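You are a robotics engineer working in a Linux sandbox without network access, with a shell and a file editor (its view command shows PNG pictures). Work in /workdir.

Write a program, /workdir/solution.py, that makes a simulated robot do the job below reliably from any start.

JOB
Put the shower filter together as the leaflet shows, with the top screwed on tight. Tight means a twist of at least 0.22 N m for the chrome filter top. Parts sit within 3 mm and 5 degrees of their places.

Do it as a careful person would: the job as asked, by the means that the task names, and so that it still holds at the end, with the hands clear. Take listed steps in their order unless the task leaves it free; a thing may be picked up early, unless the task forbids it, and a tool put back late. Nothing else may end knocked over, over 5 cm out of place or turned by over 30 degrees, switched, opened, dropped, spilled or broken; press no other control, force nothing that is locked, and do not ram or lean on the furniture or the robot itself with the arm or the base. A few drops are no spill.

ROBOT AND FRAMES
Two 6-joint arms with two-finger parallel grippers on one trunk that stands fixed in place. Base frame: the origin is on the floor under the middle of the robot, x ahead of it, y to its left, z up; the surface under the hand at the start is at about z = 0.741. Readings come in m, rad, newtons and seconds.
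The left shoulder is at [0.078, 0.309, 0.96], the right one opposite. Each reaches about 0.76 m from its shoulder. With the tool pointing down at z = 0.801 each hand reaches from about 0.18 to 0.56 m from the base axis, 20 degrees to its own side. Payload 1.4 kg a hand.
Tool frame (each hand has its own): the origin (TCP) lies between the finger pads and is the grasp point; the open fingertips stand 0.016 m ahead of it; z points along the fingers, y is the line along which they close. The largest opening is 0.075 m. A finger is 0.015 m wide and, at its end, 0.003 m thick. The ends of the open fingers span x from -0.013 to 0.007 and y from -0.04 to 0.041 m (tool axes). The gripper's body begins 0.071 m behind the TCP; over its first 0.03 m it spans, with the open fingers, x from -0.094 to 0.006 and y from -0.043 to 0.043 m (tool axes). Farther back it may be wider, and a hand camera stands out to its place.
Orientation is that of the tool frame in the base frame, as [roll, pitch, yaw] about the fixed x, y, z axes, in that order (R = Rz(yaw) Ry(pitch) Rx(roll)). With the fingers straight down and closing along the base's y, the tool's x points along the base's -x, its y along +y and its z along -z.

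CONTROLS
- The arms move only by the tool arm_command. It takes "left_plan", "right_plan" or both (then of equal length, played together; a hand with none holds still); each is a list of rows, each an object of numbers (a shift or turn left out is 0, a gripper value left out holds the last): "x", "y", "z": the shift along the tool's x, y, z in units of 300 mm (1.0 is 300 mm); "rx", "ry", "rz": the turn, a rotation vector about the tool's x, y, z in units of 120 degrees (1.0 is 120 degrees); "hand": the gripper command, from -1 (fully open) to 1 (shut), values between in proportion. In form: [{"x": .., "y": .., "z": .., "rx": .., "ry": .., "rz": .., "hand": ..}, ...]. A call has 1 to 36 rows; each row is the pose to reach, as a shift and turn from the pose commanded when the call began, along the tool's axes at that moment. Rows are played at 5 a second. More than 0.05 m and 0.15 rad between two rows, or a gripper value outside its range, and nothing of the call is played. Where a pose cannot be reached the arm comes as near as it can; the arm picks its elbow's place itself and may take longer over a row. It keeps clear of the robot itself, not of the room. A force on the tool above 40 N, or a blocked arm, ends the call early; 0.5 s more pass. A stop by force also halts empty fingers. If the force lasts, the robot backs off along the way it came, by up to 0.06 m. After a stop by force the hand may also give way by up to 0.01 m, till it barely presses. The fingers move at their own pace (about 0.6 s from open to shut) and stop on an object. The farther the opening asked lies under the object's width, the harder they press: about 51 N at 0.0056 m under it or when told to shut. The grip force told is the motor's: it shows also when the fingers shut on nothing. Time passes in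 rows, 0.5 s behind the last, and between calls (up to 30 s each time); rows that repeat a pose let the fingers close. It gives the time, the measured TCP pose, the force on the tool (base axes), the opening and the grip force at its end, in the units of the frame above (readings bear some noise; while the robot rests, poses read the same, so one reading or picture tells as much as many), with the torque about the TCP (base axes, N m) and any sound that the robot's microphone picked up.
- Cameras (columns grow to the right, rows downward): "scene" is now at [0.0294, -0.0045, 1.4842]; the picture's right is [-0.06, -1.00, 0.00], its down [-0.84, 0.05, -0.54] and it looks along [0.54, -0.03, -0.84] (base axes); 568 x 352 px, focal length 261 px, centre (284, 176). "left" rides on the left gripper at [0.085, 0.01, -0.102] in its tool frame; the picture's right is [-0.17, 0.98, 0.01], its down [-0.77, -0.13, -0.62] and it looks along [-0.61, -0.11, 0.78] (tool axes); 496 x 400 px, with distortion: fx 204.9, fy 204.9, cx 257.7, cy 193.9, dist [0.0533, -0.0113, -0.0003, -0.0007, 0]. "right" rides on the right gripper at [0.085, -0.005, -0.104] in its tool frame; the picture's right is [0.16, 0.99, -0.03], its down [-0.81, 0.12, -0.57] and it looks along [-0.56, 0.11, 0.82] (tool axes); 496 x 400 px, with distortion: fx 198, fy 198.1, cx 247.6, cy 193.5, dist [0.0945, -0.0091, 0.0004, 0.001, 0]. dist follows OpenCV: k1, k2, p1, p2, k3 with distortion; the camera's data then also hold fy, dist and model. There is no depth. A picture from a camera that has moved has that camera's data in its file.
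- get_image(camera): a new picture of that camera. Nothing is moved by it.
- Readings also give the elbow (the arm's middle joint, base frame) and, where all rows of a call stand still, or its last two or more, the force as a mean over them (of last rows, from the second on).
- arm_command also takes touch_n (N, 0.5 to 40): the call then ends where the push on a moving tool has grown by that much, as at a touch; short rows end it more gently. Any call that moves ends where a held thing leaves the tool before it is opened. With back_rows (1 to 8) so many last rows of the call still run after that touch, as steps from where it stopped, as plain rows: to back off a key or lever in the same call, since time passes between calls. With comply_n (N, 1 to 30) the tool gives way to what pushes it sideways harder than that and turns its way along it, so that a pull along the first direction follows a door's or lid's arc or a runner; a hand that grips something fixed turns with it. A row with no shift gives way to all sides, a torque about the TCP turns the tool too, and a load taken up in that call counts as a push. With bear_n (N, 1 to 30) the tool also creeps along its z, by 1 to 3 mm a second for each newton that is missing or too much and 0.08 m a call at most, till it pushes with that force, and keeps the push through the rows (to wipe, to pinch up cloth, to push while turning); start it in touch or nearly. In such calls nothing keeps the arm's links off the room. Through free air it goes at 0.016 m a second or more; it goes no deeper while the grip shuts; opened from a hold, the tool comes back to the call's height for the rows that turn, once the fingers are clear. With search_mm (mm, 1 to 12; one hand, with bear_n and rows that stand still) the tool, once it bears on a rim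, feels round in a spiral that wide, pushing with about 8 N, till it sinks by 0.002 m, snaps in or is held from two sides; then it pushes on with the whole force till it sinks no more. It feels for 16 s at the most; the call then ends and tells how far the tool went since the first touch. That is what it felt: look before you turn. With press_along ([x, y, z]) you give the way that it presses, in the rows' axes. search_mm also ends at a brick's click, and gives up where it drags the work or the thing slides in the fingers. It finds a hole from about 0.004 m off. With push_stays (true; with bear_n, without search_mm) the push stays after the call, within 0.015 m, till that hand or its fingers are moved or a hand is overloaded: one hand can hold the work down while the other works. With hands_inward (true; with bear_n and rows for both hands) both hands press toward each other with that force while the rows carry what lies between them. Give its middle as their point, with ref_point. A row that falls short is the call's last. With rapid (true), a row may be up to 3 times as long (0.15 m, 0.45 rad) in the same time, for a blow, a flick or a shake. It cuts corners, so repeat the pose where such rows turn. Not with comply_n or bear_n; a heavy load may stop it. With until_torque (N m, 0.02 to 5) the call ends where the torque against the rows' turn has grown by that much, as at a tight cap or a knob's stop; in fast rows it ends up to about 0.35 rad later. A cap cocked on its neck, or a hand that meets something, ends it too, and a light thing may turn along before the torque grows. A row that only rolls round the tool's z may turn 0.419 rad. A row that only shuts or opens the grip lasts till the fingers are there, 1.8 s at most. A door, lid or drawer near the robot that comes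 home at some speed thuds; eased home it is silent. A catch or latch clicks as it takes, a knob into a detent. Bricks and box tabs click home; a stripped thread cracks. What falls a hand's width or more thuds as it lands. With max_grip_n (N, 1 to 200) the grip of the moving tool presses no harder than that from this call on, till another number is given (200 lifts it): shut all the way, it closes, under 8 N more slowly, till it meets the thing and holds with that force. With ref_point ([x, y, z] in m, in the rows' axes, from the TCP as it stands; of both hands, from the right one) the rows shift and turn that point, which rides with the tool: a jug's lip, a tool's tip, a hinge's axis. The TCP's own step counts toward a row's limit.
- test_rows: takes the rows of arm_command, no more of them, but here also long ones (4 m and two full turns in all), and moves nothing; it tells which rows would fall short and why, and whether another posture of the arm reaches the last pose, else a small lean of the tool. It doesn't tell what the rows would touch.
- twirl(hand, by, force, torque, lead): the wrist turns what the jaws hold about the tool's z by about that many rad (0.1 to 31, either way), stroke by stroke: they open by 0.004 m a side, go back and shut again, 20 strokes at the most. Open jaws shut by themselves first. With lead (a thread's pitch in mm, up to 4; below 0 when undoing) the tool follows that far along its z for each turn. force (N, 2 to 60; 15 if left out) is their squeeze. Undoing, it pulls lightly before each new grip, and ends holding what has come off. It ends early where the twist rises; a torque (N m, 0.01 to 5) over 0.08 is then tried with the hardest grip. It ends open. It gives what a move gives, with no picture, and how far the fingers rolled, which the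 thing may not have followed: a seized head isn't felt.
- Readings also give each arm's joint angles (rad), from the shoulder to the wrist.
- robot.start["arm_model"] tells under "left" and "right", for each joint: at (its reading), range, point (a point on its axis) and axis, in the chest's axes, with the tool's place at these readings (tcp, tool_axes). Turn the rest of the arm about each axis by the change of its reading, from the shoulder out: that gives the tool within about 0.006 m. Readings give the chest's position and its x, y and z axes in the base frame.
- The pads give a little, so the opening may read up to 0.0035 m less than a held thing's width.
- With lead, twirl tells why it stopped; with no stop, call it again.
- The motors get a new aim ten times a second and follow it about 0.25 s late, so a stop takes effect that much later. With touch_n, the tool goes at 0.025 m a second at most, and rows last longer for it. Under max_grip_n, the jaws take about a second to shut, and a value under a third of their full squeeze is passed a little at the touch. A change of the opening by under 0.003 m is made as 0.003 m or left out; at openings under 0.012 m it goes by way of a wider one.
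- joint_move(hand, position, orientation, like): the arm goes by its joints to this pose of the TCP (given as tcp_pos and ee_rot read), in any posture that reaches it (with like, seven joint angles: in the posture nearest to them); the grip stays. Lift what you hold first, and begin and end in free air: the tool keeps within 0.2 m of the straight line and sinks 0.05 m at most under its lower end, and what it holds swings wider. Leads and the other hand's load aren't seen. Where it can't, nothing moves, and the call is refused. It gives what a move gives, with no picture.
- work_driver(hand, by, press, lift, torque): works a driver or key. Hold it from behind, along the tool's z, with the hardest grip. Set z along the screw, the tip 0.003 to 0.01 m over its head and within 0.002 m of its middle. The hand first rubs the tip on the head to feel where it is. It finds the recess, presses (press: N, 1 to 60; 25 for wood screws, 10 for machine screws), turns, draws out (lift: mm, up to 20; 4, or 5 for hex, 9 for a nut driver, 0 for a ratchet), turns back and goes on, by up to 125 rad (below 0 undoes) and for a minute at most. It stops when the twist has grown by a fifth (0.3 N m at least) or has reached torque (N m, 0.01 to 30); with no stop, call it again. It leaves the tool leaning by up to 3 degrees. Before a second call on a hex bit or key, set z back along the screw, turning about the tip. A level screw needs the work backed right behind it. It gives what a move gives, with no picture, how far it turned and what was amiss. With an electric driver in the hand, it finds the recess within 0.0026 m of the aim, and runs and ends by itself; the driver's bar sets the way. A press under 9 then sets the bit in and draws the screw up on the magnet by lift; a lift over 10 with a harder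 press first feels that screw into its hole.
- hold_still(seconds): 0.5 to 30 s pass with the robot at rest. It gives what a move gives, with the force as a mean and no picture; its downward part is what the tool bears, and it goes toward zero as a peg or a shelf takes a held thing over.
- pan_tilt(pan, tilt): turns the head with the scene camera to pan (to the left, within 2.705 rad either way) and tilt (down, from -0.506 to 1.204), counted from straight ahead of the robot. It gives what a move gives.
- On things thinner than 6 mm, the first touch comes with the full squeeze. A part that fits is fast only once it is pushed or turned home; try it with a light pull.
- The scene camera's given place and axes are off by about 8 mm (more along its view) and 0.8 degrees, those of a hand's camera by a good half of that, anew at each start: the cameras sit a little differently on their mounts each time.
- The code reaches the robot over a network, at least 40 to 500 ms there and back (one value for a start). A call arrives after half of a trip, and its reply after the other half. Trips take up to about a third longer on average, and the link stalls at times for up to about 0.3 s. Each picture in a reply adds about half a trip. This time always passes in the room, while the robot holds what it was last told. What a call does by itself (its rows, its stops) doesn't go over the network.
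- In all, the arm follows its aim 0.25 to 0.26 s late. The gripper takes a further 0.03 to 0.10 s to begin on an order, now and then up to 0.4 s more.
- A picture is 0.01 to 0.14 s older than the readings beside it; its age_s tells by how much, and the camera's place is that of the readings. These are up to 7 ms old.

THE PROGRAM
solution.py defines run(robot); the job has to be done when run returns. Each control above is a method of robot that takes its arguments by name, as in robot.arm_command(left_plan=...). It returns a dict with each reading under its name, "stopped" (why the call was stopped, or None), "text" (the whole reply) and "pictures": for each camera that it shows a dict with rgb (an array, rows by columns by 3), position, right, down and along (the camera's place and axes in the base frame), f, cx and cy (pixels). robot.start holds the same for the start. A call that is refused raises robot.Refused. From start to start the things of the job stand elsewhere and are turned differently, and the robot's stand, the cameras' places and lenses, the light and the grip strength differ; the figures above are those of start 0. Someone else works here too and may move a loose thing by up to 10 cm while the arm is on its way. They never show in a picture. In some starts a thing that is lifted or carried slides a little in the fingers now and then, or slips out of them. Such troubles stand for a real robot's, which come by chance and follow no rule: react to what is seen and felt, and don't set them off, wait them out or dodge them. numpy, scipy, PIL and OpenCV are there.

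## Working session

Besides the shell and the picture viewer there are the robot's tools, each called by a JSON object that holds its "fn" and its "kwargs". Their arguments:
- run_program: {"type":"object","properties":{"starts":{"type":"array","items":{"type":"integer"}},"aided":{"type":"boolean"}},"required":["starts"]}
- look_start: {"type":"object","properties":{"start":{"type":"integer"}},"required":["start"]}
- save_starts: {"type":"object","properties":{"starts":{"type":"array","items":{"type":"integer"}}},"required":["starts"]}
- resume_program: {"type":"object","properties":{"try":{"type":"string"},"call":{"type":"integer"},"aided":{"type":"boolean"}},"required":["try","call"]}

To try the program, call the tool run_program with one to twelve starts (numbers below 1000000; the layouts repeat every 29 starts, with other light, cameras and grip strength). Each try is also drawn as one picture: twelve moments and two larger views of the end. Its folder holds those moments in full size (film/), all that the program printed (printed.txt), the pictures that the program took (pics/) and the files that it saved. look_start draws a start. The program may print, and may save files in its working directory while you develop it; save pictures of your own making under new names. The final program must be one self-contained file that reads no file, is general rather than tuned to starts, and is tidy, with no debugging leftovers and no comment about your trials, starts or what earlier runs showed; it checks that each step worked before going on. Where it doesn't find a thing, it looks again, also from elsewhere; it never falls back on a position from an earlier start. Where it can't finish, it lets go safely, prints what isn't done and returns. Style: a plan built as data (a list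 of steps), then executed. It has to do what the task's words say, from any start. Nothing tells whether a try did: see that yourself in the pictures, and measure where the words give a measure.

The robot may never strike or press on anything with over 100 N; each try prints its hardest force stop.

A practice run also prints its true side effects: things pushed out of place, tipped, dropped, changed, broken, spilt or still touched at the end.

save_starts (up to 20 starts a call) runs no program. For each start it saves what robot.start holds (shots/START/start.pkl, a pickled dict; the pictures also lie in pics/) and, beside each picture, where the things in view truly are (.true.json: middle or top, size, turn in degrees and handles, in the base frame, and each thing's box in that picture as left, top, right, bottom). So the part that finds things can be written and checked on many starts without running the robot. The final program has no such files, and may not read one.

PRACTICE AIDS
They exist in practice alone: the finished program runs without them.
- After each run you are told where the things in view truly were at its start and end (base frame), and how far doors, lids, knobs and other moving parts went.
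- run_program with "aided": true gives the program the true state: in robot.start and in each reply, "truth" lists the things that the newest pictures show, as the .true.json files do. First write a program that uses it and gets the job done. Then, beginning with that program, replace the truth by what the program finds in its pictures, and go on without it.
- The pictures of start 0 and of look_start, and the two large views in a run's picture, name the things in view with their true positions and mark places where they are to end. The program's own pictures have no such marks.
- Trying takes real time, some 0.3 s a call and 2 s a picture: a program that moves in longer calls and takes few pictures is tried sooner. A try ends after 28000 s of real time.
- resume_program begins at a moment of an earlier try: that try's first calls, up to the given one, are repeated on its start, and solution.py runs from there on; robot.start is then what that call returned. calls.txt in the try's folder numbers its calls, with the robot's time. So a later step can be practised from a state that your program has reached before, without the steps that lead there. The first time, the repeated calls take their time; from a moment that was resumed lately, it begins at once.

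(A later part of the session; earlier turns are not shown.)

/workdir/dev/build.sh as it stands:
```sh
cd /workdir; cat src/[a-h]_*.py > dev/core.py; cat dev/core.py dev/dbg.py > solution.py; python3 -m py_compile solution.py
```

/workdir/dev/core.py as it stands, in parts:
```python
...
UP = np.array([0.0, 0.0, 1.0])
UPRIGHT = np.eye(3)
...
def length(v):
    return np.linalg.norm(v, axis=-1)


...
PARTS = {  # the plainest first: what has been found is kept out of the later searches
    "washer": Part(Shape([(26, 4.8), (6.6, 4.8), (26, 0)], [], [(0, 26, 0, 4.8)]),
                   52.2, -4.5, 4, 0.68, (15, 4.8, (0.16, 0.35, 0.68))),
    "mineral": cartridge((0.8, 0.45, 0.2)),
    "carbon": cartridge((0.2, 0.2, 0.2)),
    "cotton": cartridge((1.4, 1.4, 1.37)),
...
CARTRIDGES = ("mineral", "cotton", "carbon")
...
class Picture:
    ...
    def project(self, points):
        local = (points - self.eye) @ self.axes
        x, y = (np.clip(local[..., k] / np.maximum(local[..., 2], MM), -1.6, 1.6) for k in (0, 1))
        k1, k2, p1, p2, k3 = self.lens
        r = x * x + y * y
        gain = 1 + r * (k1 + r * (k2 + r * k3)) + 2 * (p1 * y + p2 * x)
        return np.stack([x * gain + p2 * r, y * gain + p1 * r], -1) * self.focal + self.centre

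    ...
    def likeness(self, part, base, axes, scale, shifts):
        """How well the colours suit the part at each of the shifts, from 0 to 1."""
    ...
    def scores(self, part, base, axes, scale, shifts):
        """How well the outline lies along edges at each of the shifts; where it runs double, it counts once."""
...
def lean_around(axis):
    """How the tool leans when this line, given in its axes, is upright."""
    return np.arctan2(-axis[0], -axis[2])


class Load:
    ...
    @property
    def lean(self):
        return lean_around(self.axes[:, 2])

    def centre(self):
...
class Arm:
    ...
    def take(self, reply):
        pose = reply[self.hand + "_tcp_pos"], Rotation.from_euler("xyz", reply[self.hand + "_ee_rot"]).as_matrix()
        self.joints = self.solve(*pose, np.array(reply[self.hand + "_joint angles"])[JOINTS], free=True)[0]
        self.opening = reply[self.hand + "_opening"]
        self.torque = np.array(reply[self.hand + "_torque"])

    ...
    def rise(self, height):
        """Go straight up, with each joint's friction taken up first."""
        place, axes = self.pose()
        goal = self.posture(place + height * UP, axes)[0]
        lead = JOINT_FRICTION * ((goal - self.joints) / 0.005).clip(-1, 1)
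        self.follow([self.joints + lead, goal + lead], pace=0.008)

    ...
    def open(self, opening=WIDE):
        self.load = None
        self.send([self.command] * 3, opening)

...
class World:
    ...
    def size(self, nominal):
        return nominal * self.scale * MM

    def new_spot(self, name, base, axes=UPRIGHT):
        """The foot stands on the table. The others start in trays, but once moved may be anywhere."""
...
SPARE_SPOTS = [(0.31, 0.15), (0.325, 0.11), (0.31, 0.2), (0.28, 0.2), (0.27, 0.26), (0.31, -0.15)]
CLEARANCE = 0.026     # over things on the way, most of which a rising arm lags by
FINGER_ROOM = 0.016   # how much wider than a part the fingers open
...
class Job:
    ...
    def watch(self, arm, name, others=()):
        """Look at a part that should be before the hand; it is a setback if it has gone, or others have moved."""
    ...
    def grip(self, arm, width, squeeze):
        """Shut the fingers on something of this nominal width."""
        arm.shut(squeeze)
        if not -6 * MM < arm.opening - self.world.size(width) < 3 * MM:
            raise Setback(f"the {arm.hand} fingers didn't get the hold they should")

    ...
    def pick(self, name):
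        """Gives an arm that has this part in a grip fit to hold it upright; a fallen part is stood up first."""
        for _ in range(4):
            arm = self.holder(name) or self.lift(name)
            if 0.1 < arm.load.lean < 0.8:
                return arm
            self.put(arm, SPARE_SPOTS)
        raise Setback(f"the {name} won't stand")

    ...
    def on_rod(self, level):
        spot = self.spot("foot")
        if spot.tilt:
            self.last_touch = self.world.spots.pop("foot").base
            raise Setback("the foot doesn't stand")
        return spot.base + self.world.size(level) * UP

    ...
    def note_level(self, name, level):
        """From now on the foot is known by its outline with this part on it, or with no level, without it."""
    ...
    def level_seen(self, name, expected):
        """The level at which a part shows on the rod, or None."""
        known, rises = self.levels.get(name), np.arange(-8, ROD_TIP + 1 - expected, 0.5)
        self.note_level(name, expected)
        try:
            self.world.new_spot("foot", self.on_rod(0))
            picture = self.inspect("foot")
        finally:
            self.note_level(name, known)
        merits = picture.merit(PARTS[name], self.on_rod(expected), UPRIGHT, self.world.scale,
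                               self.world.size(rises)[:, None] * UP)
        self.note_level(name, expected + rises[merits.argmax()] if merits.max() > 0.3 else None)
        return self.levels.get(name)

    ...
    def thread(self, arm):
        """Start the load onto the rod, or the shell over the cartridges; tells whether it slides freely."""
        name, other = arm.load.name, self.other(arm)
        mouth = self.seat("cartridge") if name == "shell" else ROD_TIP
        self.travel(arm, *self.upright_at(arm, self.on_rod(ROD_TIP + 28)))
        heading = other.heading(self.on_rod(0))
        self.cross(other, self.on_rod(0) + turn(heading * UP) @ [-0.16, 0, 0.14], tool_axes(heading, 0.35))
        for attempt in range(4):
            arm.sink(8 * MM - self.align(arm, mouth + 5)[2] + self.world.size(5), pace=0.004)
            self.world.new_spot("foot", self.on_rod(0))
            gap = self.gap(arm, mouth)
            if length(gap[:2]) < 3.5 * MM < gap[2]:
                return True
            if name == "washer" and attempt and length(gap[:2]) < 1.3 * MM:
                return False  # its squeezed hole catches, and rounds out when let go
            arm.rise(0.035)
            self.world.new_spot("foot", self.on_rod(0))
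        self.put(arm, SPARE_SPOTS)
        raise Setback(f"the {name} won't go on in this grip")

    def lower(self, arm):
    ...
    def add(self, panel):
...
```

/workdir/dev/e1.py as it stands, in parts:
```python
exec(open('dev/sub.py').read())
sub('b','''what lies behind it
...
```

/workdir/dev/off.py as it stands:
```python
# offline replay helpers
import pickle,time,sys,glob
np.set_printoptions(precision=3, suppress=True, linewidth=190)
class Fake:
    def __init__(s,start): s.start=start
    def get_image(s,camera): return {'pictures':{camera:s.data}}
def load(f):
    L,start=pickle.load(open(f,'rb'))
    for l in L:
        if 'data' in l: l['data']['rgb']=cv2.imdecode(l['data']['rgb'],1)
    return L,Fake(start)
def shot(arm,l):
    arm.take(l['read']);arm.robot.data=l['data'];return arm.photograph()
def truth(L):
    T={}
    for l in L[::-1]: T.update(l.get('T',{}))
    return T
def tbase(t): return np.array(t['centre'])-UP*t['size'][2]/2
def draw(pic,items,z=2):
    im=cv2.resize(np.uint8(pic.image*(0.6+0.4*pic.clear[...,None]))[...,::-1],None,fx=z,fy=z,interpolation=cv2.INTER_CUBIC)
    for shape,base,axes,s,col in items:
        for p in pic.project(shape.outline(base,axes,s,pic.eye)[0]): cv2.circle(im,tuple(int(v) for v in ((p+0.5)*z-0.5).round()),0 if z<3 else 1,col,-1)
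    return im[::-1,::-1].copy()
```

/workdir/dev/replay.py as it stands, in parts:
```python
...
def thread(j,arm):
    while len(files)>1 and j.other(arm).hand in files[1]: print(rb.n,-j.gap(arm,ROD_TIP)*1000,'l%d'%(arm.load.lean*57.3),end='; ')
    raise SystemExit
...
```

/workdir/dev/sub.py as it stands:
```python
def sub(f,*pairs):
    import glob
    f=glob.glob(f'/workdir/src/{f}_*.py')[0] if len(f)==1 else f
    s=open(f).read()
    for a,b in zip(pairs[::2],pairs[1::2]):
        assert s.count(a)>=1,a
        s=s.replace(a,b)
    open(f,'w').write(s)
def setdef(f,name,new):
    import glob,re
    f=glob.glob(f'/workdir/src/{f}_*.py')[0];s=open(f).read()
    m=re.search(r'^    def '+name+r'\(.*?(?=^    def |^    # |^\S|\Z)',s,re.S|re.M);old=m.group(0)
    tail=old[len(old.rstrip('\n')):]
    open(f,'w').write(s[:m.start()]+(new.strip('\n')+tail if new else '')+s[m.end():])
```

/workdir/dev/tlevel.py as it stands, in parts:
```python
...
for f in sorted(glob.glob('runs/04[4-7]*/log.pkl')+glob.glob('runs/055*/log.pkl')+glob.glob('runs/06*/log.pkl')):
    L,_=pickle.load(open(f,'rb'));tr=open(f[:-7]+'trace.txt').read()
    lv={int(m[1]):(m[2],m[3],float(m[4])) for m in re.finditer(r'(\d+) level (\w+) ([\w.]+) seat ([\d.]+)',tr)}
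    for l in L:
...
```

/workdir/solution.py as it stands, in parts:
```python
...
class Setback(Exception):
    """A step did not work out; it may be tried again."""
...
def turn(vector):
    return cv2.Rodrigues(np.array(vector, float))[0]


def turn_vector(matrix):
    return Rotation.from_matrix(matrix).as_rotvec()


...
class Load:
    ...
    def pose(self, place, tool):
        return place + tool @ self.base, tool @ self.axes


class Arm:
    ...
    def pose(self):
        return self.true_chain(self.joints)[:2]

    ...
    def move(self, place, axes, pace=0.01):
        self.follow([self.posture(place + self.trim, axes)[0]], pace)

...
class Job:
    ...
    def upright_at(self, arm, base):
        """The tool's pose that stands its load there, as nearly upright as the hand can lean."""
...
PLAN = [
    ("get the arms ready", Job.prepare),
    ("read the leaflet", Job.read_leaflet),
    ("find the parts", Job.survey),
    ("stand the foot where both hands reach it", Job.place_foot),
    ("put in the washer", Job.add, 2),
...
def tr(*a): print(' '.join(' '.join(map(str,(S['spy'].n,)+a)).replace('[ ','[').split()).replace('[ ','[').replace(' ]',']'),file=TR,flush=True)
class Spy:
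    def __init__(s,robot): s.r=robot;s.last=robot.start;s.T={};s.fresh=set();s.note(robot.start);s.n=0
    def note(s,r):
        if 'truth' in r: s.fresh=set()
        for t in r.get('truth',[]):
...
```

```bash
cd /workdir && export OMP_NUM_THREADS=1 && cat > dev/state.py <<'E'
def state(run,n,rb):
    root,ids=pickle.loads(pickle.load(open(f'runs/{run}/states.pkl','rb'))[n]);made={}
    def build(o):
        if isinstance(o,tuple) and len(o)==2 and isinstance(o[0],str) and o[0]=='@':
            if o[1] not in made:
                c,d=ids[o[1]];made[o[1]]=x=object.__new__(globals()[c]);vars(x).update(build(d))
            return made[o[1]]
        if isinstance(o,dict): return {k:build(v) for k,v in o.items()}
        if isinstance(o,(list,tuple)): return type(o)(build(v) for v in o)
        return o
    j=build(root);j.robot=j.left.robot=j.right.robot=rb;return j
E
python3 - <<'E'
exec(open('dev/core.py').read());exec(open('dev/off.py').read());exec(open('dev/state.py').read())
L,rb=load('runs/061_start2058/log.pkl');j=state('061_start2058',425,rb);j.world.spots.pop('top');j.note_level('top',92.);T=[]
for l in L:
    if l['n'] in (462,466):
        for a in j.arms: a.take(l['read'])
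        rb.data=l['data'];j.world.new_spot('foot',j.on_rod(0));p=j.watch(j.right,'foot');rises=np.arange(-8,13,.5)
        sh=j.world.size(rises)[:,None]*UP;a=(PARTS['top'],j.on_rod(92),UPRIGHT,j.world.scale,sh)
        print(p.scores(*a)/.45,p.likeness(*a),j.on_rod(0),l['fits'][0]['base'],j.world.table,p.eye,l['fits'][0]['eye'])
        T.append(draw(p,[(j.world.parts['foot'].shape,j.on_rod(0),UPRIGHT,j.world.scale,(0,0,255))],2)[100:700,150:850])
cv2.imwrite('view/a.png',np.hstack(T))
E
```

```text
[-0.106 -0.104 -0.078 -0.064 -0.068 -0.066 -0.074 -0.066 -0.053 -0.047 -0.043 -0.029 -0.005  0.03   0.088  0.123  0.115  0.072  0.012 -0.033 -0.034 -0.03  -0.027 -0.009  0.     0.     0.
  0.     0.     0.     0.     0.     0.     0.     0.     0.     0.     0.     0.     0.     0.     0.   ] [0. 0. 0. 0. 0. 0. 0. 0. 0. 0. 0. 0. 0. 0. 0. 0. 0. 0. 0. 0. 0. 0. 0. 0. 0. 0. 0. 0. 0. 0. 0. 0. 0. 0. 0. 0. 0. 0. 0. 0. 0. 0.] [0.327 0.002 0.741] [0.327 0.002 0.742] 0.7408789008352332 [ 0.256 -0.169  0.895] [ 0.256 -0.169  0.896]
[-0.066 -0.067 -0.071 -0.069 -0.058 -0.053 -0.047 -0.046 -0.038 -0.038 -0.043 -0.035 -0.019 -0.003  0.03   0.065  0.078  0.035  0.006  0.001  0.     0.     0.     0.     0.     0.     0.
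  0.     0.     0.     0.     0.     0.     0.     0.     0.     0.     0.     0.     0.     0.     0.   ] [1. 1. 1. 1. 1. 1. 1. 1. 1. 1. 1. 1. 1. 1. 1. 1. 1. 1. 1. 1. 1. 1. 1. 1. 1. 1. 1. 1. 1. 1. 1. 1. 1. 1. 1. 1. 1. 1. 1. 1. 1. 1.] [0.327 0.002 0.741] [0.326 0.001 0.742] 0.7408898807969105 [ 0.255 -0.169  0.893] [ 0.255 -0.169  0.894]
```

View /workdir/view/a.png

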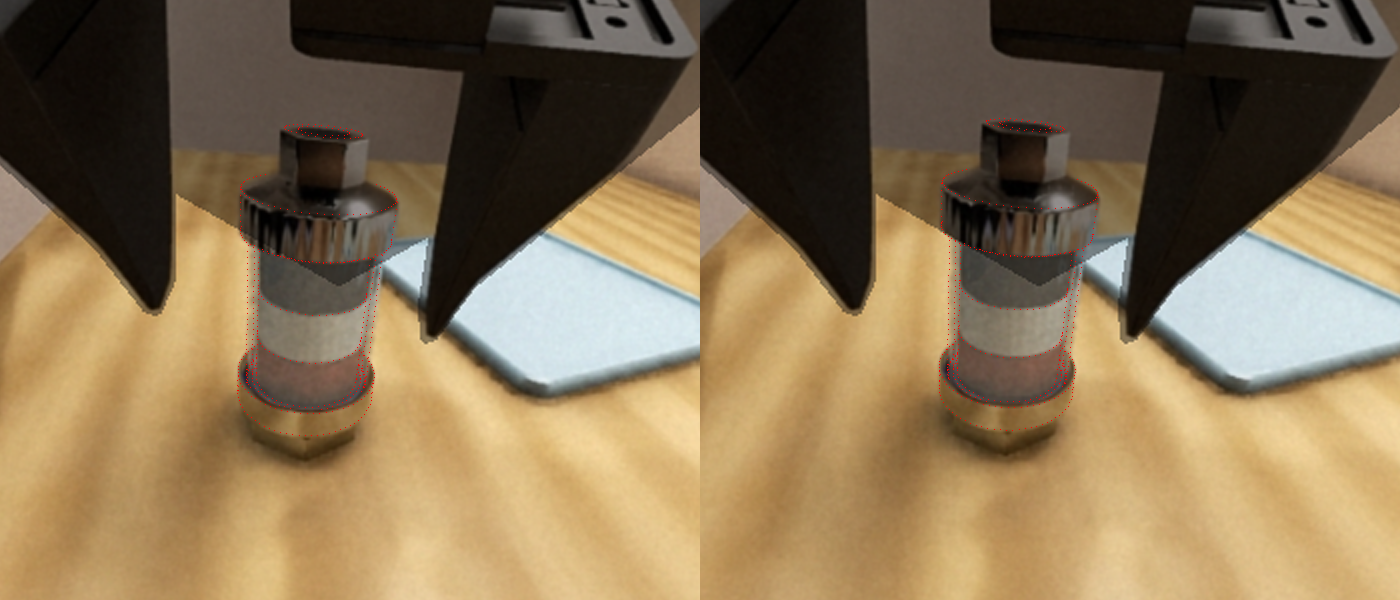

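```bash
cd /workdir && export OMP_NUM_THREADS=1 && python3 - <<'E'
import json,glob,numpy as np
R=[]
for f in glob.glob('shots/*/pics/000_*t.json'):
    d=json.load(open(f));k1,k2,_,_,k3=d['dist'];g=lambda r:1+r*(k1+r*(k2+r*k3));rr=np.arange(0,5.2,.01);rad=np.sqrt(rr)*g(rr)
    R.append((round(g(5.12),2),f[6:-5],d['dist'],round(d['f']),'peak at r2=%.2f radius %.0f px'%(rr[rad.argmax()],rad.max()*d['f']),'at r2=2: %.0f'%(2**.5*g(2)*d['f'])))
R.sort();print(len(R));[print(*r) for r in R[:8]+R[-2:]]
E
```

```text
170
0.01 2058/pics/000_right [0.0704, -0.0516, -0.0015, 0.0014, 0] 254 peak at r2=2.42 radius 343 px at r2=2: 336
0.02 1020/pics/000_left [0.061, -0.0493, 0.0004, -0.0023, 0] 244 peak at r2=2.42 radius 326 px at r2=2: 319
0.2 1026/pics/000_right [0.0511, -0.0404, 0.0004, -0.0002, 0] 238 peak at r2=2.64 radius 330 px at r2=2: 317
0.25 1040/pics/000_left [0.1, -0.0483, -0.0005, 0.0006, 0] 233 peak at r2=2.75 radius 352 px at r2=2: 332
0.25 11/pics/000_left [0.1, -0.0481, 0.0003, -0.0006, 0] 235 peak at r2=2.76 radius 356 px at r2=2: 335
0.31 22/pics/000_left [0.0734, -0.0405, 0.001, -0.0013, 0] 244 peak at r2=2.83 radius 362 px at r2=2: 339
0.33 9/pics/000_right [0.0895, -0.0429, -0.0005, -0.0003, 0] 217 peak at r2=2.87 radius 332 px at r2=2: 309
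0.37 1019/pics/000_left [0.0763, -0.0388, -0.0003, -0.0012, 0] 227 peak at r2=2.94 radius 346 px at r2=2: 320
1.44 25/pics/000_right [0.0963, -0.002, 0.0007, 0.0001, 0] 203 peak at r2=5.19 radius 668 px at r2=2: 340
1.62 1015/pics/000_left [0.0476, 0.0143, -0.0019, -0.0004, 0] 206 peak at r2=5.19 radius 767 px at r2=2: 336
```

```bash
cd /workdir && export OMP_NUM_THREADS=1 && python3 - <<'E'
exec(open('dev/sub.py').read())
sub('c','''        r = x * x + y * y
''','''        r = np.minimum(x * x + y * y, 2.2)  # beyond the picture's corners, the lens model would fold back
''')
E
sh dev/build.sh; cat > dev/tlevel3.py <<'E'
exec(open('dev/core.py').read());exec(open('dev/off.py').read());exec(open('dev/state.py').read());import re
Job.travel=lambda *a:0
_m=Picture.merit
def merit(p,*a):
    global M;M=_m(p,*a);return M
Picture.merit=merit
for f in sys.argv[1:]:
    L,rb=load(f);tr=open(f[:-7]+'trace.txt').read();ks=sorted(pickle.load(open(f[:-7]+'states.pkl','rb')))
    lv={int(m[1]):(m[2],float(m[4])) for m in re.finditer(r'(\d+) level (\w+) ([\w.]+) seat ([\d.]+)',tr)};done=set()
    for l in L:
        if l['n'] not in lv: continue
        n,seat=lv[l['n']]
        if n in done or length(np.subtract(l['T'][n]['centre'],l['T']['foot']['centre'])[:2])>0.01: continue
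        done.add(n);j=state(f[5:-8],min(ks,key=lambda k:abs(k-l['n'])),rb);j.world.parts=dict(PARTS);j.world.spots={'foot':j.world.spots['foot']};j.busy=getattr(j,l['cam']);rb.data=l['data']
        for a in j.arms: a.take(l['read']);a.load=None
        k=[k for k,v in j.panels.items() if v==n][0]
        for x,what in ((n,'on'),(j.panels.get(k+1),'absent')):
            if not x: continue
            try: j.level_seen(x,j.seat(x));print(f[5:-8],l['n'],x,what,'%.2f'%M.max(),M.argmax()*.5-8,flush=True)
            except Setback as e: print(f[5:-8],l['n'],x,what,'0 0',e)
            j.note_level(x,j.seat(x))
E
time (ls runs/04[4-7]*/log.pkl runs/055*/log.pkl runs/06*/log.pkl | xargs -P2 -n4 python3 dev/tlevel3.py > dev/tlevel3.txt); python3 - <<'E'
import numpy as np
R={}
for l in open('dev/tlevel3.txt'):
    w=l.split();R.setdefault((w[2],w[3]),[]).append((float(w[4]),float(w[5])))
    if len(w)>6: print(l.strip())
for k,v in sorted(R.items()): v=np.array(v);print(k,len(v),np.percentile(v[:,0],[0,10,50,90,100]).round(2),'rise',np.percentile(v[:,1],[0,50,100]))
E
```

```text
('carbon', 'absent') 34 [0.01 0.01 0.04 0.11 0.14] rise [-5.5  0.  65.5]
('carbon', 'on') 34 [0.58 0.65 0.78 0.87 0.92] rise [-0.5  0.5  1. ]
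('cotton', 'absent') 34 [0.06 0.12 0.17 0.25 0.28] rise [-2.5  39.25 74.  ]
('cotton', 'on') 34 [0.54 0.64 0.78 0.85 0.88] rise [-0.5  0.   1. ]
('mineral', 'absent') 36 [0.01 0.04 0.1  0.14 0.32] rise [-1.   40.25 80.  ]
('mineral', 'on') 34 [0.68 0.69 0.75 0.84 0.87] rise [-0.5  0.   1. ]
('shell', 'absent') 34 [0.16 0.2  0.26 0.33 0.38] rise [-1.   0.  24.5]
('shell', 'on') 34 [0.54 0.64 0.74 0.94 1.  ] rise [-2.   0.5  3.5]
('top', 'absent') 34 [0.   0.01 0.3  0.38 0.45] rise [-8.  2. 12.]
('top', 'on') 34 [0.71 0.77 0.86 0.97 1.04] rise [-2.  -0.5  0.5]
('washer', 'on') 36 [0.47 0.51 0.56 0.62 0.64] rise [-1.   0.   4.5]
real	0m57.480s
user	1m39.219s
sys	0m2.589s
```

```bash
cd /workdir && export OMP_NUM_THREADS=1 && python3 - <<'E'
exec(open('dev/sub.py').read())
sub('g','''        self.note_level(name, expected + rises[merits.argmax()] if merits.max() > 0.3 else None)
''','''        self.note_level(name, expected + rises[merits.argmax()] if merits.max() > SURELY_ON[name] else None)
''','''CLEARANCE = 0.026 ''','''SURELY_ON = {"washer": 0.3, **dict.fromkeys(CARTRIDGES, 0.42), "shell": 0.46, "top": 0.57}  # merit on the rod
CLEARANCE = 0.026 ''','''            if 0.1 < arm.load.lean < 0.8:
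''','''            if arm.load.handy:
''','''            arm.rise(0.035)
            self.world.new_spot("foot", self.on_rod(0))
''','''            arm.rise(0.035)
            self.world.new_spot("foot", self.on_rod(0))
            if not arm.load.handy:
                break
''')
sub('e','''    def lean(self):
        return lean_around(self.axes[:, 2])
''','''    def handy(self):
        """Whether the hand can hold it upright over the rod in this grip."""
        return 0.1 < lean_around(self.axes[:, 2]) < 0.8
''')
E
grep -n "\.lean" src/*.py dev/dbg.py; sed -i "s/arm.load.lean\*57.3/lean_around(arm.load.axes[:,2])*57.3/" dev/replay.py; sh dev/build.sh; cat dev/resume.py; ls dev/*.py | tr '\n' ' '; grep STEP runs/061_start2030/trace.txt runs/061_start2058/trace.txt | cut -c1-80
```

```text
# resume.py RUN CALL FIRST [LAST] [PATCH]
import sys,pickle,zlib,base64,os
os.system('sh dev/build.sh');a=sys.argv+['99',''][len(sys.argv)-4:]
s=pickle.load(open(f"runs/{a[1].replace('_','_start')}/states.pkl",'rb'))[int(a[2])]
open('solution.py','a').write(f"STATE={base64.b64encode(zlib.compress(s))!r}\nFROM={a[2]};FIRST={a[3]};LAST={a[4]};PATCH={a[5]!r}\n")
dev/ba.py dev/ba2.py dev/ba3.py dev/base.py dev/colan.py dev/colan2.py dev/colstat.py dev/core.py dev/core_t.py dev/dbg.py dev/dims.py dev/e1.py dev/e2.py dev/e3.py dev/final_v1.py dev/final_v2.py dev/fing.py dev/fing2.py dev/fing3.py dev/lay.py dev/layplot.py dev/leaf.py dev/log.py dev/look.py dev/mkaside.py dev/mkshell.py dev/model6.py dev/mont.py dev/off.py dev/p1.py dev/p2.py dev/p2lib.py dev/p3.py dev/p4.py dev/p5.py dev/p6.py dev/p7.py dev/p8.py dev/pm.py dev/replay.py dev/resume.py dev/rsurvey.py dev/rz.py dev/s1.py dev/sab.py dev/sab2.py dev/show.py dev/showone.py dev/sizes.py dev/state.py dev/sub.py dev/survey.py dev/t.py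 dev/t41.py dev/taside.py dev/taside2.py dev/taside3.py dev/taside_t.py dev/tchg.py dev/tcrop.py dev/tdet.py dev/tdet2.py dev/tfall.py dev/tfp.py dev/tfp2.py dev/tg.py dev/tgap.py dev/tid.py dev/tik.py dev/tlag.py dev/tleaf.py dev/tlevel.py dev/tlevel2.py dev/tlevel3.py dev/tload.py dev/tm.py dev/tmer.py dev/tneigh.py dev/tp.py dev/ts1.py dev/ts2.py dev/ts3.py dev/ts4.py dev/tsh.py dev/tshell.py dev/tshells.py dev/tside.py dev/tslide.py dev/tst.py dev/tsup.py dev/tt.py dev/tw.py dev/vis0.py runs/061_start2030/trace.txt:0 STEP get the arms ready clock 0 real 0
runs/061_start2030/trace.txt:6 STEP read the leaflet clock 5 real 5
runs/061_start2030/trace.txt:8 STEP find the parts clock 6 real 7
runs/061_start2030/trace.txt:25 STEP stand the foot where both hands reach it cl
runs/061_start2030/trace.txt:50 STEP put in the washer clock 110 real 144
runs/061_start2030/trace.txt:93 STEP put on the first cartridge clock 175 real 2
runs/061_start2030/trace.txt:135 STEP put on the second cartridge clock 242 real
runs/061_start2030/trace.txt:185 STEP put on the third cartridge clock 318 real 
runs/061_start2030/trace.txt:226 STEP put on the shell clock 384 real 492
runs/061_start2030/trace.txt:267 STEP put on the top clock 449 real 582
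runs/061_start2030/trace.txt:307 STEP run the top down its thread clock 511 real
runs/061_start2030/trace.txt:450 STEP tighten the top clock 743 real 1572
runs/061_start2030/trace.txt:490 STEP stand the filter on the table clock 808 re
runs/061_start2030/trace.txt:503 STEP take the hands away clock 832 real 2073
runs/061_start2058/trace.txt:0 STEP get the arms ready clock 0 real 0
runs/061_start2058/trace.txt:6 STEP read the leaflet clock 5 real 5
runs/061_start2058/trace.txt:8 STEP find the parts clock 7 real 8
runs/061_start2058/trace.txt:25 STEP stand the foot where both hands reach it cl
runs/061_start2058/trace.txt:53 STEP put in the washer clock 127 real 165
runs/061_start2058/trace.txt:235 STEP put on the first cartridge clock 416 real 
runs/061_start2058/trace.txt:275 STEP put on the second cartridge clock 492 real
runs/061_start2058/trace.txt:330 STEP put on the third cartridge clock 586 real 
runs/061_start2058/trace.txt:366 STEP put on the shell clock 653 real 884
runs/061_start2058/trace.txt:425 STEP put on the top clock 748 real 1022
runs/061_start2058/trace.txt:679 STEP let go clock 1718 real 2183
runs/061_start2058/trace.txt:681 STEP take the hands away clock 1737 real 2196
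```

```bash
cd /workdir && cat dev/sab.py; echo ------; cat dev/sab2.py; grep -l -E "slipped" runs/*/printed.txt | xargs grep -h -o -E "the \w+ slipped" | sort | uniq -c; grep -E "(shell|top) slipped" runs/*/printed.txt
```

```text
# development only: drop parts, then have the program get them back
def lay(job,name):
    rng=S.setdefault('rng',np.random.default_rng(int(abs(job.robot.start['left_tcp_pos'][0])*1e5)))
    job.take_stock();S['home']=job.spot(name).base.copy();arm=job.pick(name)
    while True:
        base=np.array([rng.uniform(.36,.48),arm.side*rng.uniform(0,.3),job.world.table])
        if job.world.room(base[None],name)>0.06: break
    place,axes=job.upright_at(arm,base+0.045*UP)
    job.travel(arm,place,axes@turn([0,rng.uniform(0,.7)*(name in('mineral','top','shell')),0]));arm.open();tr('LAID',name,base*1000)
def fetch(job,name):
    arm=job.pick(name);tr('FETCHED',name)
    if name=='foot': job.stand(arm)
    elif name=='washer': job.setbacks=1;job.add(2)
    else:
        job.travel(arm,*job.upright_at(arm,S['home']+0.02*UP));arm.reach(*job.upright_at(arm,S['home']));job.let_go(arm);job.world.new_spot(name,S['home'])
PLAN=PLAN[:3]+[(f.__name__+' '+n,f,n) for n in ('foot','washer','shell','mineral','top') for f in (lay,fetch)];TRIES=3
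def _run(robot):
    job=Job(robot)
    for step in PLAN:
        if not carry_out(job,*step):
            with suppress(Setback): job.busy.open()
------


# development only: let the whole filter slip while it is carried
def slip(arm):
    load=arm.load;arm.send([arm.command]*3,WIDE);tr('SLIPPED')
    p,a=arm.command;arm.load=None;arm.send([(p-k*0.012*a[:,2],a) for k in (1,2,3,4)]);arm.load=load;arm.send([arm.command]*4,0)
_hold=Job.hold_cup;_put=Job.put;_look=World.look
def variant(robot): return int(abs(robot.start['left_tcp_pos'][0])*1e4)%2
def look(w,arm,wanted=()):
    if arm.load and arm.load.name=='foot' and 'top' in S['job'].levels and not S.get('slipped') and variant(arm.robot)==0:
        S['slipped']=1;slip(arm)
    return _look(w,arm,wanted)
def put(j,arm,places):
    if 'top' in j.levels and not S.get('slipped'):
        S['slipped']=1;slip(arm)
    return _put(j,arm,places)
World.look=look;Job.put=put
      2 the carbon slipped
      2 the cotton slipped
     36 the foot slipped
      8 the mineral slipped
      7 the top slipped
      3 the washer slipped
runs/028_start2/printed.txt:put on the top: the top slipped out of the fingers
runs/037_start11/printed.txt:put on the top: the top slipped out of the fingers
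runs/039_start11/printed.txt:put on the top: the top slipped out of the fingers
runs/041_start19/printed.txt:lay top: the top slipped out of the fingers
runs/041_start19/printed.txt:lay top: the top slipped out of the fingers
runs/042_start22/printed.txt:lay top: the top slipped out of the fingers
runs/042_start22/printed.txt:lay top: the top slipped out of the fingers
```

```bash
cd /workdir && cat > dev/sab3.py <<'E'


# development only: drop the shell and the top on their way
_thread=Job.thread
def thread(j,arm):
    rng=S.setdefault('rng',np.random.default_rng(int(abs(j.robot.start['left_tcp_pos'][0])*1e5)));n=arm.load.name
    if n in('shell','top') and n not in S.setdefault('dropped',[]):
        S['dropped'].append(n);p,a=arm.pose();g,ga=j.upright_at(arm,j.on_rod(130));f=rng.uniform(0,.6)
        arm.move(p+f*(g-p)*[1,1,0.3],a@turn(f*turn_vector(a.T@ga)));arm.open();tr('DROPPED',n,'%.2f'%f)
        raise Setback(f'the {n} was dropped')
    return _thread(j,arm)
Job.thread=thread;PLAN=PLAN[:10]
E
sh dev/build.sh; cat dev/sab3.py >> solution.py; python3 -m py_compile solution.py; for s in 3001 3002 3004 3006 3008 3009 3011 3012; do echo -n "$s:$((s%29)) "; done
```

```text
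3001:14 3002:15 3004:17 3006:19 3008:21 3009:22 3011:24 3012:25 
```

{"fn": "run_program", "kwargs": {"starts": [3001,3002,3004,3006,3008,3009,3011,3012], "aided": true}}

```text
start 3001: the program ran to its end; ended at 1618 s after 545 calls; force stops 0; side effects: none; picture: runs/062_start3001/film.png
truly, at the start (base frame, m): chrome filter foot middle [0.468, 0.129, 0.794], turned 70.0 degrees; blue sealing washer middle [0.491, -0.076, 0.757], turned -97.0 degrees; mineral cartridge middle [0.527, 0.288, 0.758], turned -156.0 degrees; cotton cartridge middle [0.604, 0.301, 0.758], turned -62.0 degrees; carbon cartridge middle [0.494, 0.238, 0.758], turned 72.0 degrees; clear filter shell middle [0.578, -0.077, 0.781], turned -161.0 degrees; chrome filter top middle [0.546, -0.166, 0.766], turned 148.0 degrees; blue cartridge tray middle [0.55, 0.262, 0.748], turned -96.0 degrees; green filter tray middle [0.526, -0.127, 0.748], turned -102.0 degrees
truly, at the end (base frame, m): chrome filter foot middle [0.326, -0.001, 0.794], turned 45.0 degrees; blue sealing washer middle [0.326, -0.002, 0.763], turned -76.0 degrees; mineral cartridge middle [0.326, -0.002, 0.777], turned 122.0 degrees; cotton cartridge middle [0.326, -0.002, 0.799], turned -112.0 degrees; carbon cartridge middle [0.326, -0.002, 0.82], turned 29.0 degrees; clear filter shell middle [0.326, -0.002, 0.8], turned -168.0 degrees; chrome filter top middle [0.326, -0.001, 0.852], turned -146.0 degrees; green filter tray middle [0.526, -0.127, 0.748], turned -102.0 degrees; blue cartridge tray middle [0.55, 0.262, 0.748], turned -96.0 degrees
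put on the shell: the shell was dropped
put on the shell: the shell isn't in its place
put on the shell: the shell is no longer where it was
put on the shell: the shell is no longer where it was
put on the shell: the shell is no longer where it was
put on the shell: the shell is no longer where it was
put on the shell: the shell is no longer where it was
put on the shell: the shell is no longer where it was
put on the top: the top was dropped
Not done: put on the shell; put on the top

start 3002: the program ran to its end; ended at 882 s after 426 calls; force stops 0; side effects: none; picture: runs/062_start3002/film.png
truly, at the start (base frame, m): chrome filter foot middle [0.456, -0.062, 0.79], turned 87.0 degrees; blue sealing washer middle [0.47, -0.205, 0.753], turned -109.0 degrees; cotton cartridge middle [0.534, 0.207, 0.754], turned 121.0 degrees; carbon cartridge middle [0.468, 0.112, 0.754], turned 112.0 degrees; mineral cartridge middle [0.564, 0.125, 0.754], turned 136.0 degrees; clear filter shell middle [0.551, -0.221, 0.777], turned -55.0 degrees; chrome filter top middle [0.504, -0.283, 0.762], turned 77.0 degrees; green filter tray middle [0.517, -0.251, 0.744], turned -89.0 degrees
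truly, at the end (base frame, m): chrome filter foot middle [0.314, 0.0, 0.79], turned 105.0 degrees; blue sealing washer middle [0.314, 0.0, 0.76], turned -73.0 degrees; cotton cartridge middle [0.314, 0.0, 0.773], turned 85.0 degrees; carbon cartridge middle [0.314, -0.001, 0.794], turned 85.0 degrees; mineral cartridge middle [0.314, 0.0, 0.816], turned 105.0 degrees; clear filter shell middle [0.314, -0.001, 0.795], turned 160.0 degrees; chrome filter top middle [0.314, 0.0, 0.849], turned 95.0 degrees; green filter tray middle [0.517, -0.251, 0.744], turned -89.0 degrees; blue cartridge tray middle [0.535, 0.154, 0.744], turned -110.0 degrees
put on the shell: the shell was dropped
put on the top: the top was dropped
The filter is together and its top is tight.

start 3004: the program ran to its end; ended at 945 s after 431 calls; force stops 0; side effects: none; picture: runs/062_start3004/film.png
truly, at the start (base frame, m): chrome filter foot middle [0.449, -0.021, 0.794], turned -126.0 degrees; blue sealing washer middle [0.423, -0.157, 0.758], turned -113.0 degrees; carbon cartridge middle [0.552, 0.161, 0.759], turned -156.0 degrees; mineral cartridge middle [0.581, 0.21, 0.759], turned 142.0 degrees; cotton cartridge middle [0.523, 0.257, 0.759], turned -62.0 degrees; clear filter shell middle [0.497, -0.164, 0.781], turned -85.0 degrees; chrome filter top middle [0.481, -0.247, 0.766], turned -103.0 degrees; green filter tray middle [0.463, -0.21, 0.749], turned -99.0 degrees
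truly, at the end (base frame, m): chrome filter foot middle [0.332, 0.006, 0.794], turned -115.0 degrees; blue sealing washer middle [0.333, 0.005, 0.764], turned -87.0 degrees; carbon cartridge middle [0.332, 0.006, 0.777], turned 136.0 degrees; mineral cartridge middle [0.332, 0.005, 0.798], turned 104.0 degrees; cotton cartridge middle [0.332, 0.006, 0.819], turned -94.0 degrees; chrome filter top middle [0.332, 0.006, 0.849], turned -152.0 degrees; green filter tray middle [0.463, -0.21, 0.749], turned -99.0 degrees; blue cartridge tray middle [0.544, 0.184, 0.749], turned -113.0 degrees
put on the first cartridge: the carbon is no longer where it was
put on the shell: the shell was dropped
put on the shell: the shell is no longer where it was
put on the shell: the right fingers didn't get the hold they should
put on the shell: the right fingers didn't get the hold they should
put on the shell: the right fingers didn't get the hold they should
put on the shell: the right fingers didn't get the hold they should
put on the shell: the right fingers didn't get the hold they should
put on the shell: the right fingers didn't get the hold they should
put on the top: the top was dropped
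Not done: put on the shell; put on the top

start 3006: the program ran to its end; ended at 1050 s after 469 calls; force stops 0; side effects: none; picture: runs/062_start3006/film.png
truly, at the start (base frame, m): chrome filter foot middle [0.488, 0.107, 0.798], turned 63.0 degrees; blue sealing washer middle [0.52, -0.057, 0.763], turned 72.0 degrees; mineral cartridge middle [0.469, 0.23, 0.764], turned -157.0 degrees; cotton cartridge middle [0.468, 0.339, 0.764], turned 87.0 degrees; carbon cartridge middle [0.588, 0.248, 0.764], turned -127.0 degrees; clear filter shell middle [0.616, -0.045, 0.785], turned -73.0 degrees; chrome filter top middle [0.542, -0.137, 0.771], turned 54.0 degrees; blue cartridge tray middle [0.538, 0.293, 0.754], turned -85.0 degrees
truly, at the end (base frame, m): chrome filter foot middle [0.322, -0.005, 0.798], turned 32.0 degrees; blue sealing washer middle [0.322, -0.005, 0.768], turned 97.0 degrees; mineral cartridge middle [0.321, -0.005, 0.781], turned 164.0 degrees; cotton cartridge middle [0.321, -0.005, 0.802], turned 33.0 degrees; carbon cartridge middle [0.321, -0.005, 0.822], turned -171.0 degrees; clear filter shell middle [0.322, -0.006, 0.803], turned -92.0 degrees; chrome filter top middle [0.322, -0.005, 0.852], turned 111.0 degrees; green filter tray middle [0.564, -0.107, 0.754], turned -91.0 degrees; blue cartridge tray middle [0.538, 0.293, 0.754], turned -85.0 degrees
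put on the shell: the shell was dropped
put on the top: the top was dropped
The filter is together and its top is tight.

start 3008: the program ran to its end; ended at 846 s after 417 calls; force stops 0; side effects: none; picture: runs/062_start3008/film.png
truly, at the start (base frame, m): chrome filter foot middle [0.487, -0.092, 0.804], turned -46.0 degrees; blue sealing washer middle [0.442, -0.202, 0.762], turned 91.0 degrees; carbon cartridge middle [0.522, 0.115, 0.764], turned 133.0 degrees; mineral cartridge middle [0.431, 0.144, 0.764], turned 4.0 degrees; cotton cartridge middle [0.537, 0.205, 0.764], turned -180.0 degrees; clear filter shell middle [0.516, -0.231, 0.789], turned 85.0 degrees; chrome filter top middle [0.452, -0.297, 0.773], turned -100.0 degrees; green filter tray middle [0.472, -0.251, 0.753], turned -96.0 degrees; blue cartridge tray middle [0.499, 0.161, 0.753], turned -108.0 degrees
truly, at the end (base frame, m): chrome filter foot middle [0.331, 0.001, 0.804], turned -24.0 degrees; blue sealing washer middle [0.33, 0.001, 0.771], turned 144.0 degrees; carbon cartridge middle [0.331, 0.001, 0.785], turned 108.0 degrees; mineral cartridge middle [0.331, 0.001, 0.809], turned -22.0 degrees; cotton cartridge middle [0.33, 0.002, 0.833], turned 111.0 degrees; clear filter shell middle [0.331, 0.001, 0.81], turned 178.0 degrees; chrome filter top middle [0.331, 0.001, 0.867], turned -84.0 degrees; green filter tray middle [0.472, -0.252, 0.753], turned -96.0 degrees; blue cartridge tray middle [0.499, 0.161, 0.753], turned -108.0 degrees; filter leaflet middle [0.725, -0.141, 0.875], turned -85.0 degrees
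put on the third cartridge: the cotton is no longer where it was
put on the shell: the shell was dropped
put on the top: the top was dropped
The filter is together and its top is tight.

start 3009: the program ran to its end; ended at 1186 s after 506 calls; force stops 0; side effects: none; picture: runs/062_start3009/film.png
truly, at the start (base frame, m): chrome filter foot middle [0.539, 0.029, 0.785], turned 175.0 degrees; blue sealing washer middle [0.493, -0.11, 0.747], turned 66.0 degrees; mineral cartridge middle [0.524, 0.219, 0.749], turned 99.0 degrees; cotton cartridge middle [0.449, 0.207, 0.749], turned 37.0 degrees; carbon cartridge middle [0.572, 0.189, 0.749], turned 160.0 degrees; clear filter shell middle [0.562, -0.091, 0.771], turned 103.0 degrees; chrome filter top middle [0.492, -0.196, 0.756], turned 20.0 degrees
truly, at the end (base frame, m): chrome filter foot middle [0.323, -0.003, 0.785], turned 150.0 degrees; blue sealing washer middle [0.323, -0.004, 0.754], turned 115.0 degrees; mineral cartridge middle [0.323, -0.003, 0.767], turned 60.0 degrees; cotton cartridge middle [0.323, -0.003, 0.789], turned -3.0 degrees; carbon cartridge middle [0.323, -0.003, 0.81], turned 95.0 degrees; clear filter shell middle [0.323, -0.004, 0.79], turned 85.0 degrees; chrome filter top middle [0.323, -0.003, 0.843], turned 71.0 degrees; green filter tray middle [0.542, -0.155, 0.738], turned -83.0 degrees; blue cartridge tray middle [0.514, 0.251, 0.738], turned -91.0 degrees
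put on the third cartridge: the carbon slipped out of the fingers
put on the shell: the shell was dropped
put on the shell: the shell slipped out of the fingers
put on the top: the top was dropped
The filter is together and its top is tight.

start 3011: the program ran to its end; ended at 840 s after 431 calls; force stops 0; side effects: none; picture: runs/062_start3011/film.png
truly, at the start (base frame, m): chrome filter foot middle [0.514, -0.123, 0.794], turned -68.0 degrees; blue sealing washer middle [0.454, -0.24, 0.756], turned 95.0 degrees; cotton cartridge middle [0.607, 0.121, 0.757], turned -154.0 degrees; carbon cartridge middle [0.62, 0.18, 0.757], turned 89.0 degrees; mineral cartridge middle [0.52, 0.162, 0.757], turned -68.0 degrees; clear filter shell middle [0.546, -0.239, 0.78], turned -153.0 degrees; chrome filter top middle [0.527, -0.34, 0.765], turned -62.0 degrees; green filter tray middle [0.486, -0.286, 0.746], turned -99.0 degrees; filter leaflet middle [0.755, -0.133, 0.868], turned -105.0 degrees
truly, at the end (base frame, m): chrome filter foot middle [0.329, 0.002, 0.794], turned -81.0 degrees; blue sealing washer middle [0.33, 0.003, 0.762], turned 127.0 degrees; cotton cartridge middle [0.33, 0.002, 0.776], turned 130.0 degrees; carbon cartridge middle [0.329, 0.002, 0.798], turned 56.0 degrees; mineral cartridge middle [0.329, 0.002, 0.82], turned -98.0 degrees; clear filter shell middle [0.33, 0.002, 0.799], turned 81.0 degrees; chrome filter top middle [0.329, 0.002, 0.852], turned -44.0 degrees; green filter tray middle [0.486, -0.286, 0.746], turned -99.0 degrees; blue cartridge tray middle [0.571, 0.128, 0.746], turned -96.0 degrees
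stand the foot where both hands reach it: the foot is no longer where it was
put on the shell: the shell was dropped
put on the top: the top was dropped
The filter is together and its top is tight.

start 3012: the program ran to its end; ended at 809 s after 388 calls; force stops 0; side effects: none; picture: runs/062_start3012/film.png
truly, at the start (base frame, m): chrome filter foot middle [0.497, -0.124, 0.793], turned 75.0 degrees; blue sealing washer middle [0.426, -0.207, 0.756], turned -116.0 degrees; carbon cartridge middle [0.596, 0.097, 0.758], turned 177.0 degrees; mineral cartridge middle [0.499, 0.116, 0.758], turned 47.0 degrees; cotton cartridge middle [0.568, 0.19, 0.758], turned 151.0 degrees; clear filter shell middle [0.512, -0.241, 0.78], turned 169.0 degrees; chrome filter top middle [0.47, -0.305, 0.766], turned -33.0 degrees; green filter tray middle [0.461, -0.262, 0.748], turned -103.0 degrees
truly, at the end (base frame, m): chrome filter foot middle [0.333, 0.001, 0.793], turned 101.0 degrees; blue sealing washer middle [0.333, 0.001, 0.763], turned -83.0 degrees; carbon cartridge middle [0.333, 0.001, 0.776], turned 150.0 degrees; mineral cartridge middle [0.333, 0.001, 0.798], turned 22.0 degrees; cotton cartridge middle [0.333, 0.001, 0.819], turned 77.0 degrees; clear filter shell middle [0.334, 0.002, 0.799], turned 174.0 degrees; chrome filter top middle [0.333, 0.001, 0.851], turned -36.0 degrees; green filter tray middle [0.461, -0.262, 0.748], turned -103.0 degrees; blue cartridge tray middle [0.534, 0.161, 0.748], turned -87.0 degrees; filter leaflet middle [0.734, -0.009, 0.864], turned -99.0 degrees
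put on the third cartridge: the cotton is no longer where it was
put on the shell: the shell was dropped
put on the top: the top was dropped
The filter is together and its top is tight.
```

```bash
cd /workdir && export OMP_NUM_THREADS=1 && awk '/DROPPED shell/,0' runs/062_start3001/trace.txt | grep -E "level|ident|SETB|thread" | cut -c1-150 | head -8; awk '/DROPPED shell/,0' runs/062_start3004/trace.txt | grep -v -E "reach|recover|inspect" | cut -c1-150 | head -42;  ls runs/062*/log.pkl | xargs -P2 -n4 python3 dev/tlevel3.py | grep -E "shell|top" | cut -c10- | tr '\n' ';'
```

```text
255 SETBACK the shell was dropped she[251. -76. 22.] t0 y-161.0
259 level shell None seat 24.8 she[178. -59. 5.] t9 y-155.0 foo[326. -1. 741.] t0 y45.0
265 ident shell [576.3 -85.3] 3 m32 [578.6 -120.5 785.3] t93 T [504. -60. 785.] t9
273 ident shell [490. -60.] 3 m81 [501.3 -70.1 749.8] t9 T [504. -60. 785.] t9
307 threaded True
317 level shell None seat 24.8 she[0. 0. 25.] t0 y-168.0 foo[326. -1. 741.] t0 y45.0
317 SETBACK the shell isn't in its place she[0. 0. 25.] t0 y-168.0
321 level shell None seat 24.8 she[0. 0. 25.] t0 y-168.0 foo[326. -1. 741.] t0 y45.0
260 DROPPED shell 0.16
260 SETBACK the shell was dropped she[164. -170. 25.] t0 y-85.0
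264 look r sta95 s0.959
264 level shell None seat 24.8 she[-52. -68. -2.] t90 y164.0 foo[333. 6. 742.] t0 y-115.0
264 lift shell
266 look r top96 s0.960
268 look r sta141 s0.960
270 look r s0.960
270 ident shell [488.6 -165.2] 3 m45 [417.2 -148.9 774.2] t73 T [111. -12. 768.] t90
274 look r top92 s0.960
276 look r sta139 s0.961
278 look r top72 s0.961
278 ident shell [480. -180.] 3 m37 [404. -151.9 776.9] t71 T [111. -12. 768.] t90
280 look r top64 she47 s0.961
280 SETBACK the shell is no longer where it was she[-222. -18. -11.] t90 y167.0
282 lift shell
284 look r top1 top17 she72 s0.960
286 look r she92 s0.960
292 look r she83 s0.960
295 shut 0.0 39.9
295 SETBACK the right fingers didn't get the hold they should
297 lift shell
299 look r top0 top16 she76 s0.960
302 look r she89 s0.959
307 look r she87 s0.959
310 shut 0.0 40.2
310 SETBACK the right fingers didn't get the hold they should
312 lift shell
314 look r top20 top17 she119 s0.960
316 look r she122 s0.959
320 look r she109 s0.959
323 shut 0.0 40.4
323 SETBACK the right fingers didn't get the hold they should
325 lift shell
327 look r top2 top28 she111 s0.962
330 look r she127 s0.962
334 look r she105 s0.962
337 shut 0.0 40.0
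337 SETBACK the right fingers didn't get the hold they should
339 lift shell
341 look r top0 top19 she117 s0.963
343 look r she107 s0.963
3008 232 shell absent 0.29 -1.0;3008 337 shell on 0.67 0.0;3001 238 shell absent 0.14 0.0;3008 337 top absent 0.30 0.5;3001 317 shell on 0.34 1.0;3008 417 top on 0.80 -0.5;3001 317 top absent 0.40 2.5;3001 545 top on 0.96 -1.0;3009 246 shell absent 0.27 0.5;3009 430 shell on 0.46 2.5;3002 234 shell absent 0.31 0.0;3009 430 top absent 0.33 3.0;3002 340 shell on 0.75 1.0;3009 506 top on 1.02 0.0;3002 340 top absent 0.23 1.5;3002 426 top on 0.88 0.5;3011 247 shell absent 0.32 1.0;3004 242 shell absent 0.28 0.0;3011 354 shell on 0.84 1.0;3004 431 top on 0.94 -1.5;3011 354 top absent 0.18 3.0;3011 431 top on 0.77 -1.0;3006 234 shell absent 0.41 2.0;3006 389 shell on 0.97 0.5;3012 223 shell absent 0.21 1.0;3006 389 top absent 0.46 3.5;3012 299 shell on 0.60 2.0;3012 299 top absent 0.33 12.5;3006 469 top on 0.97 -1.5;3012 388 top on 0.94 0.0;
```

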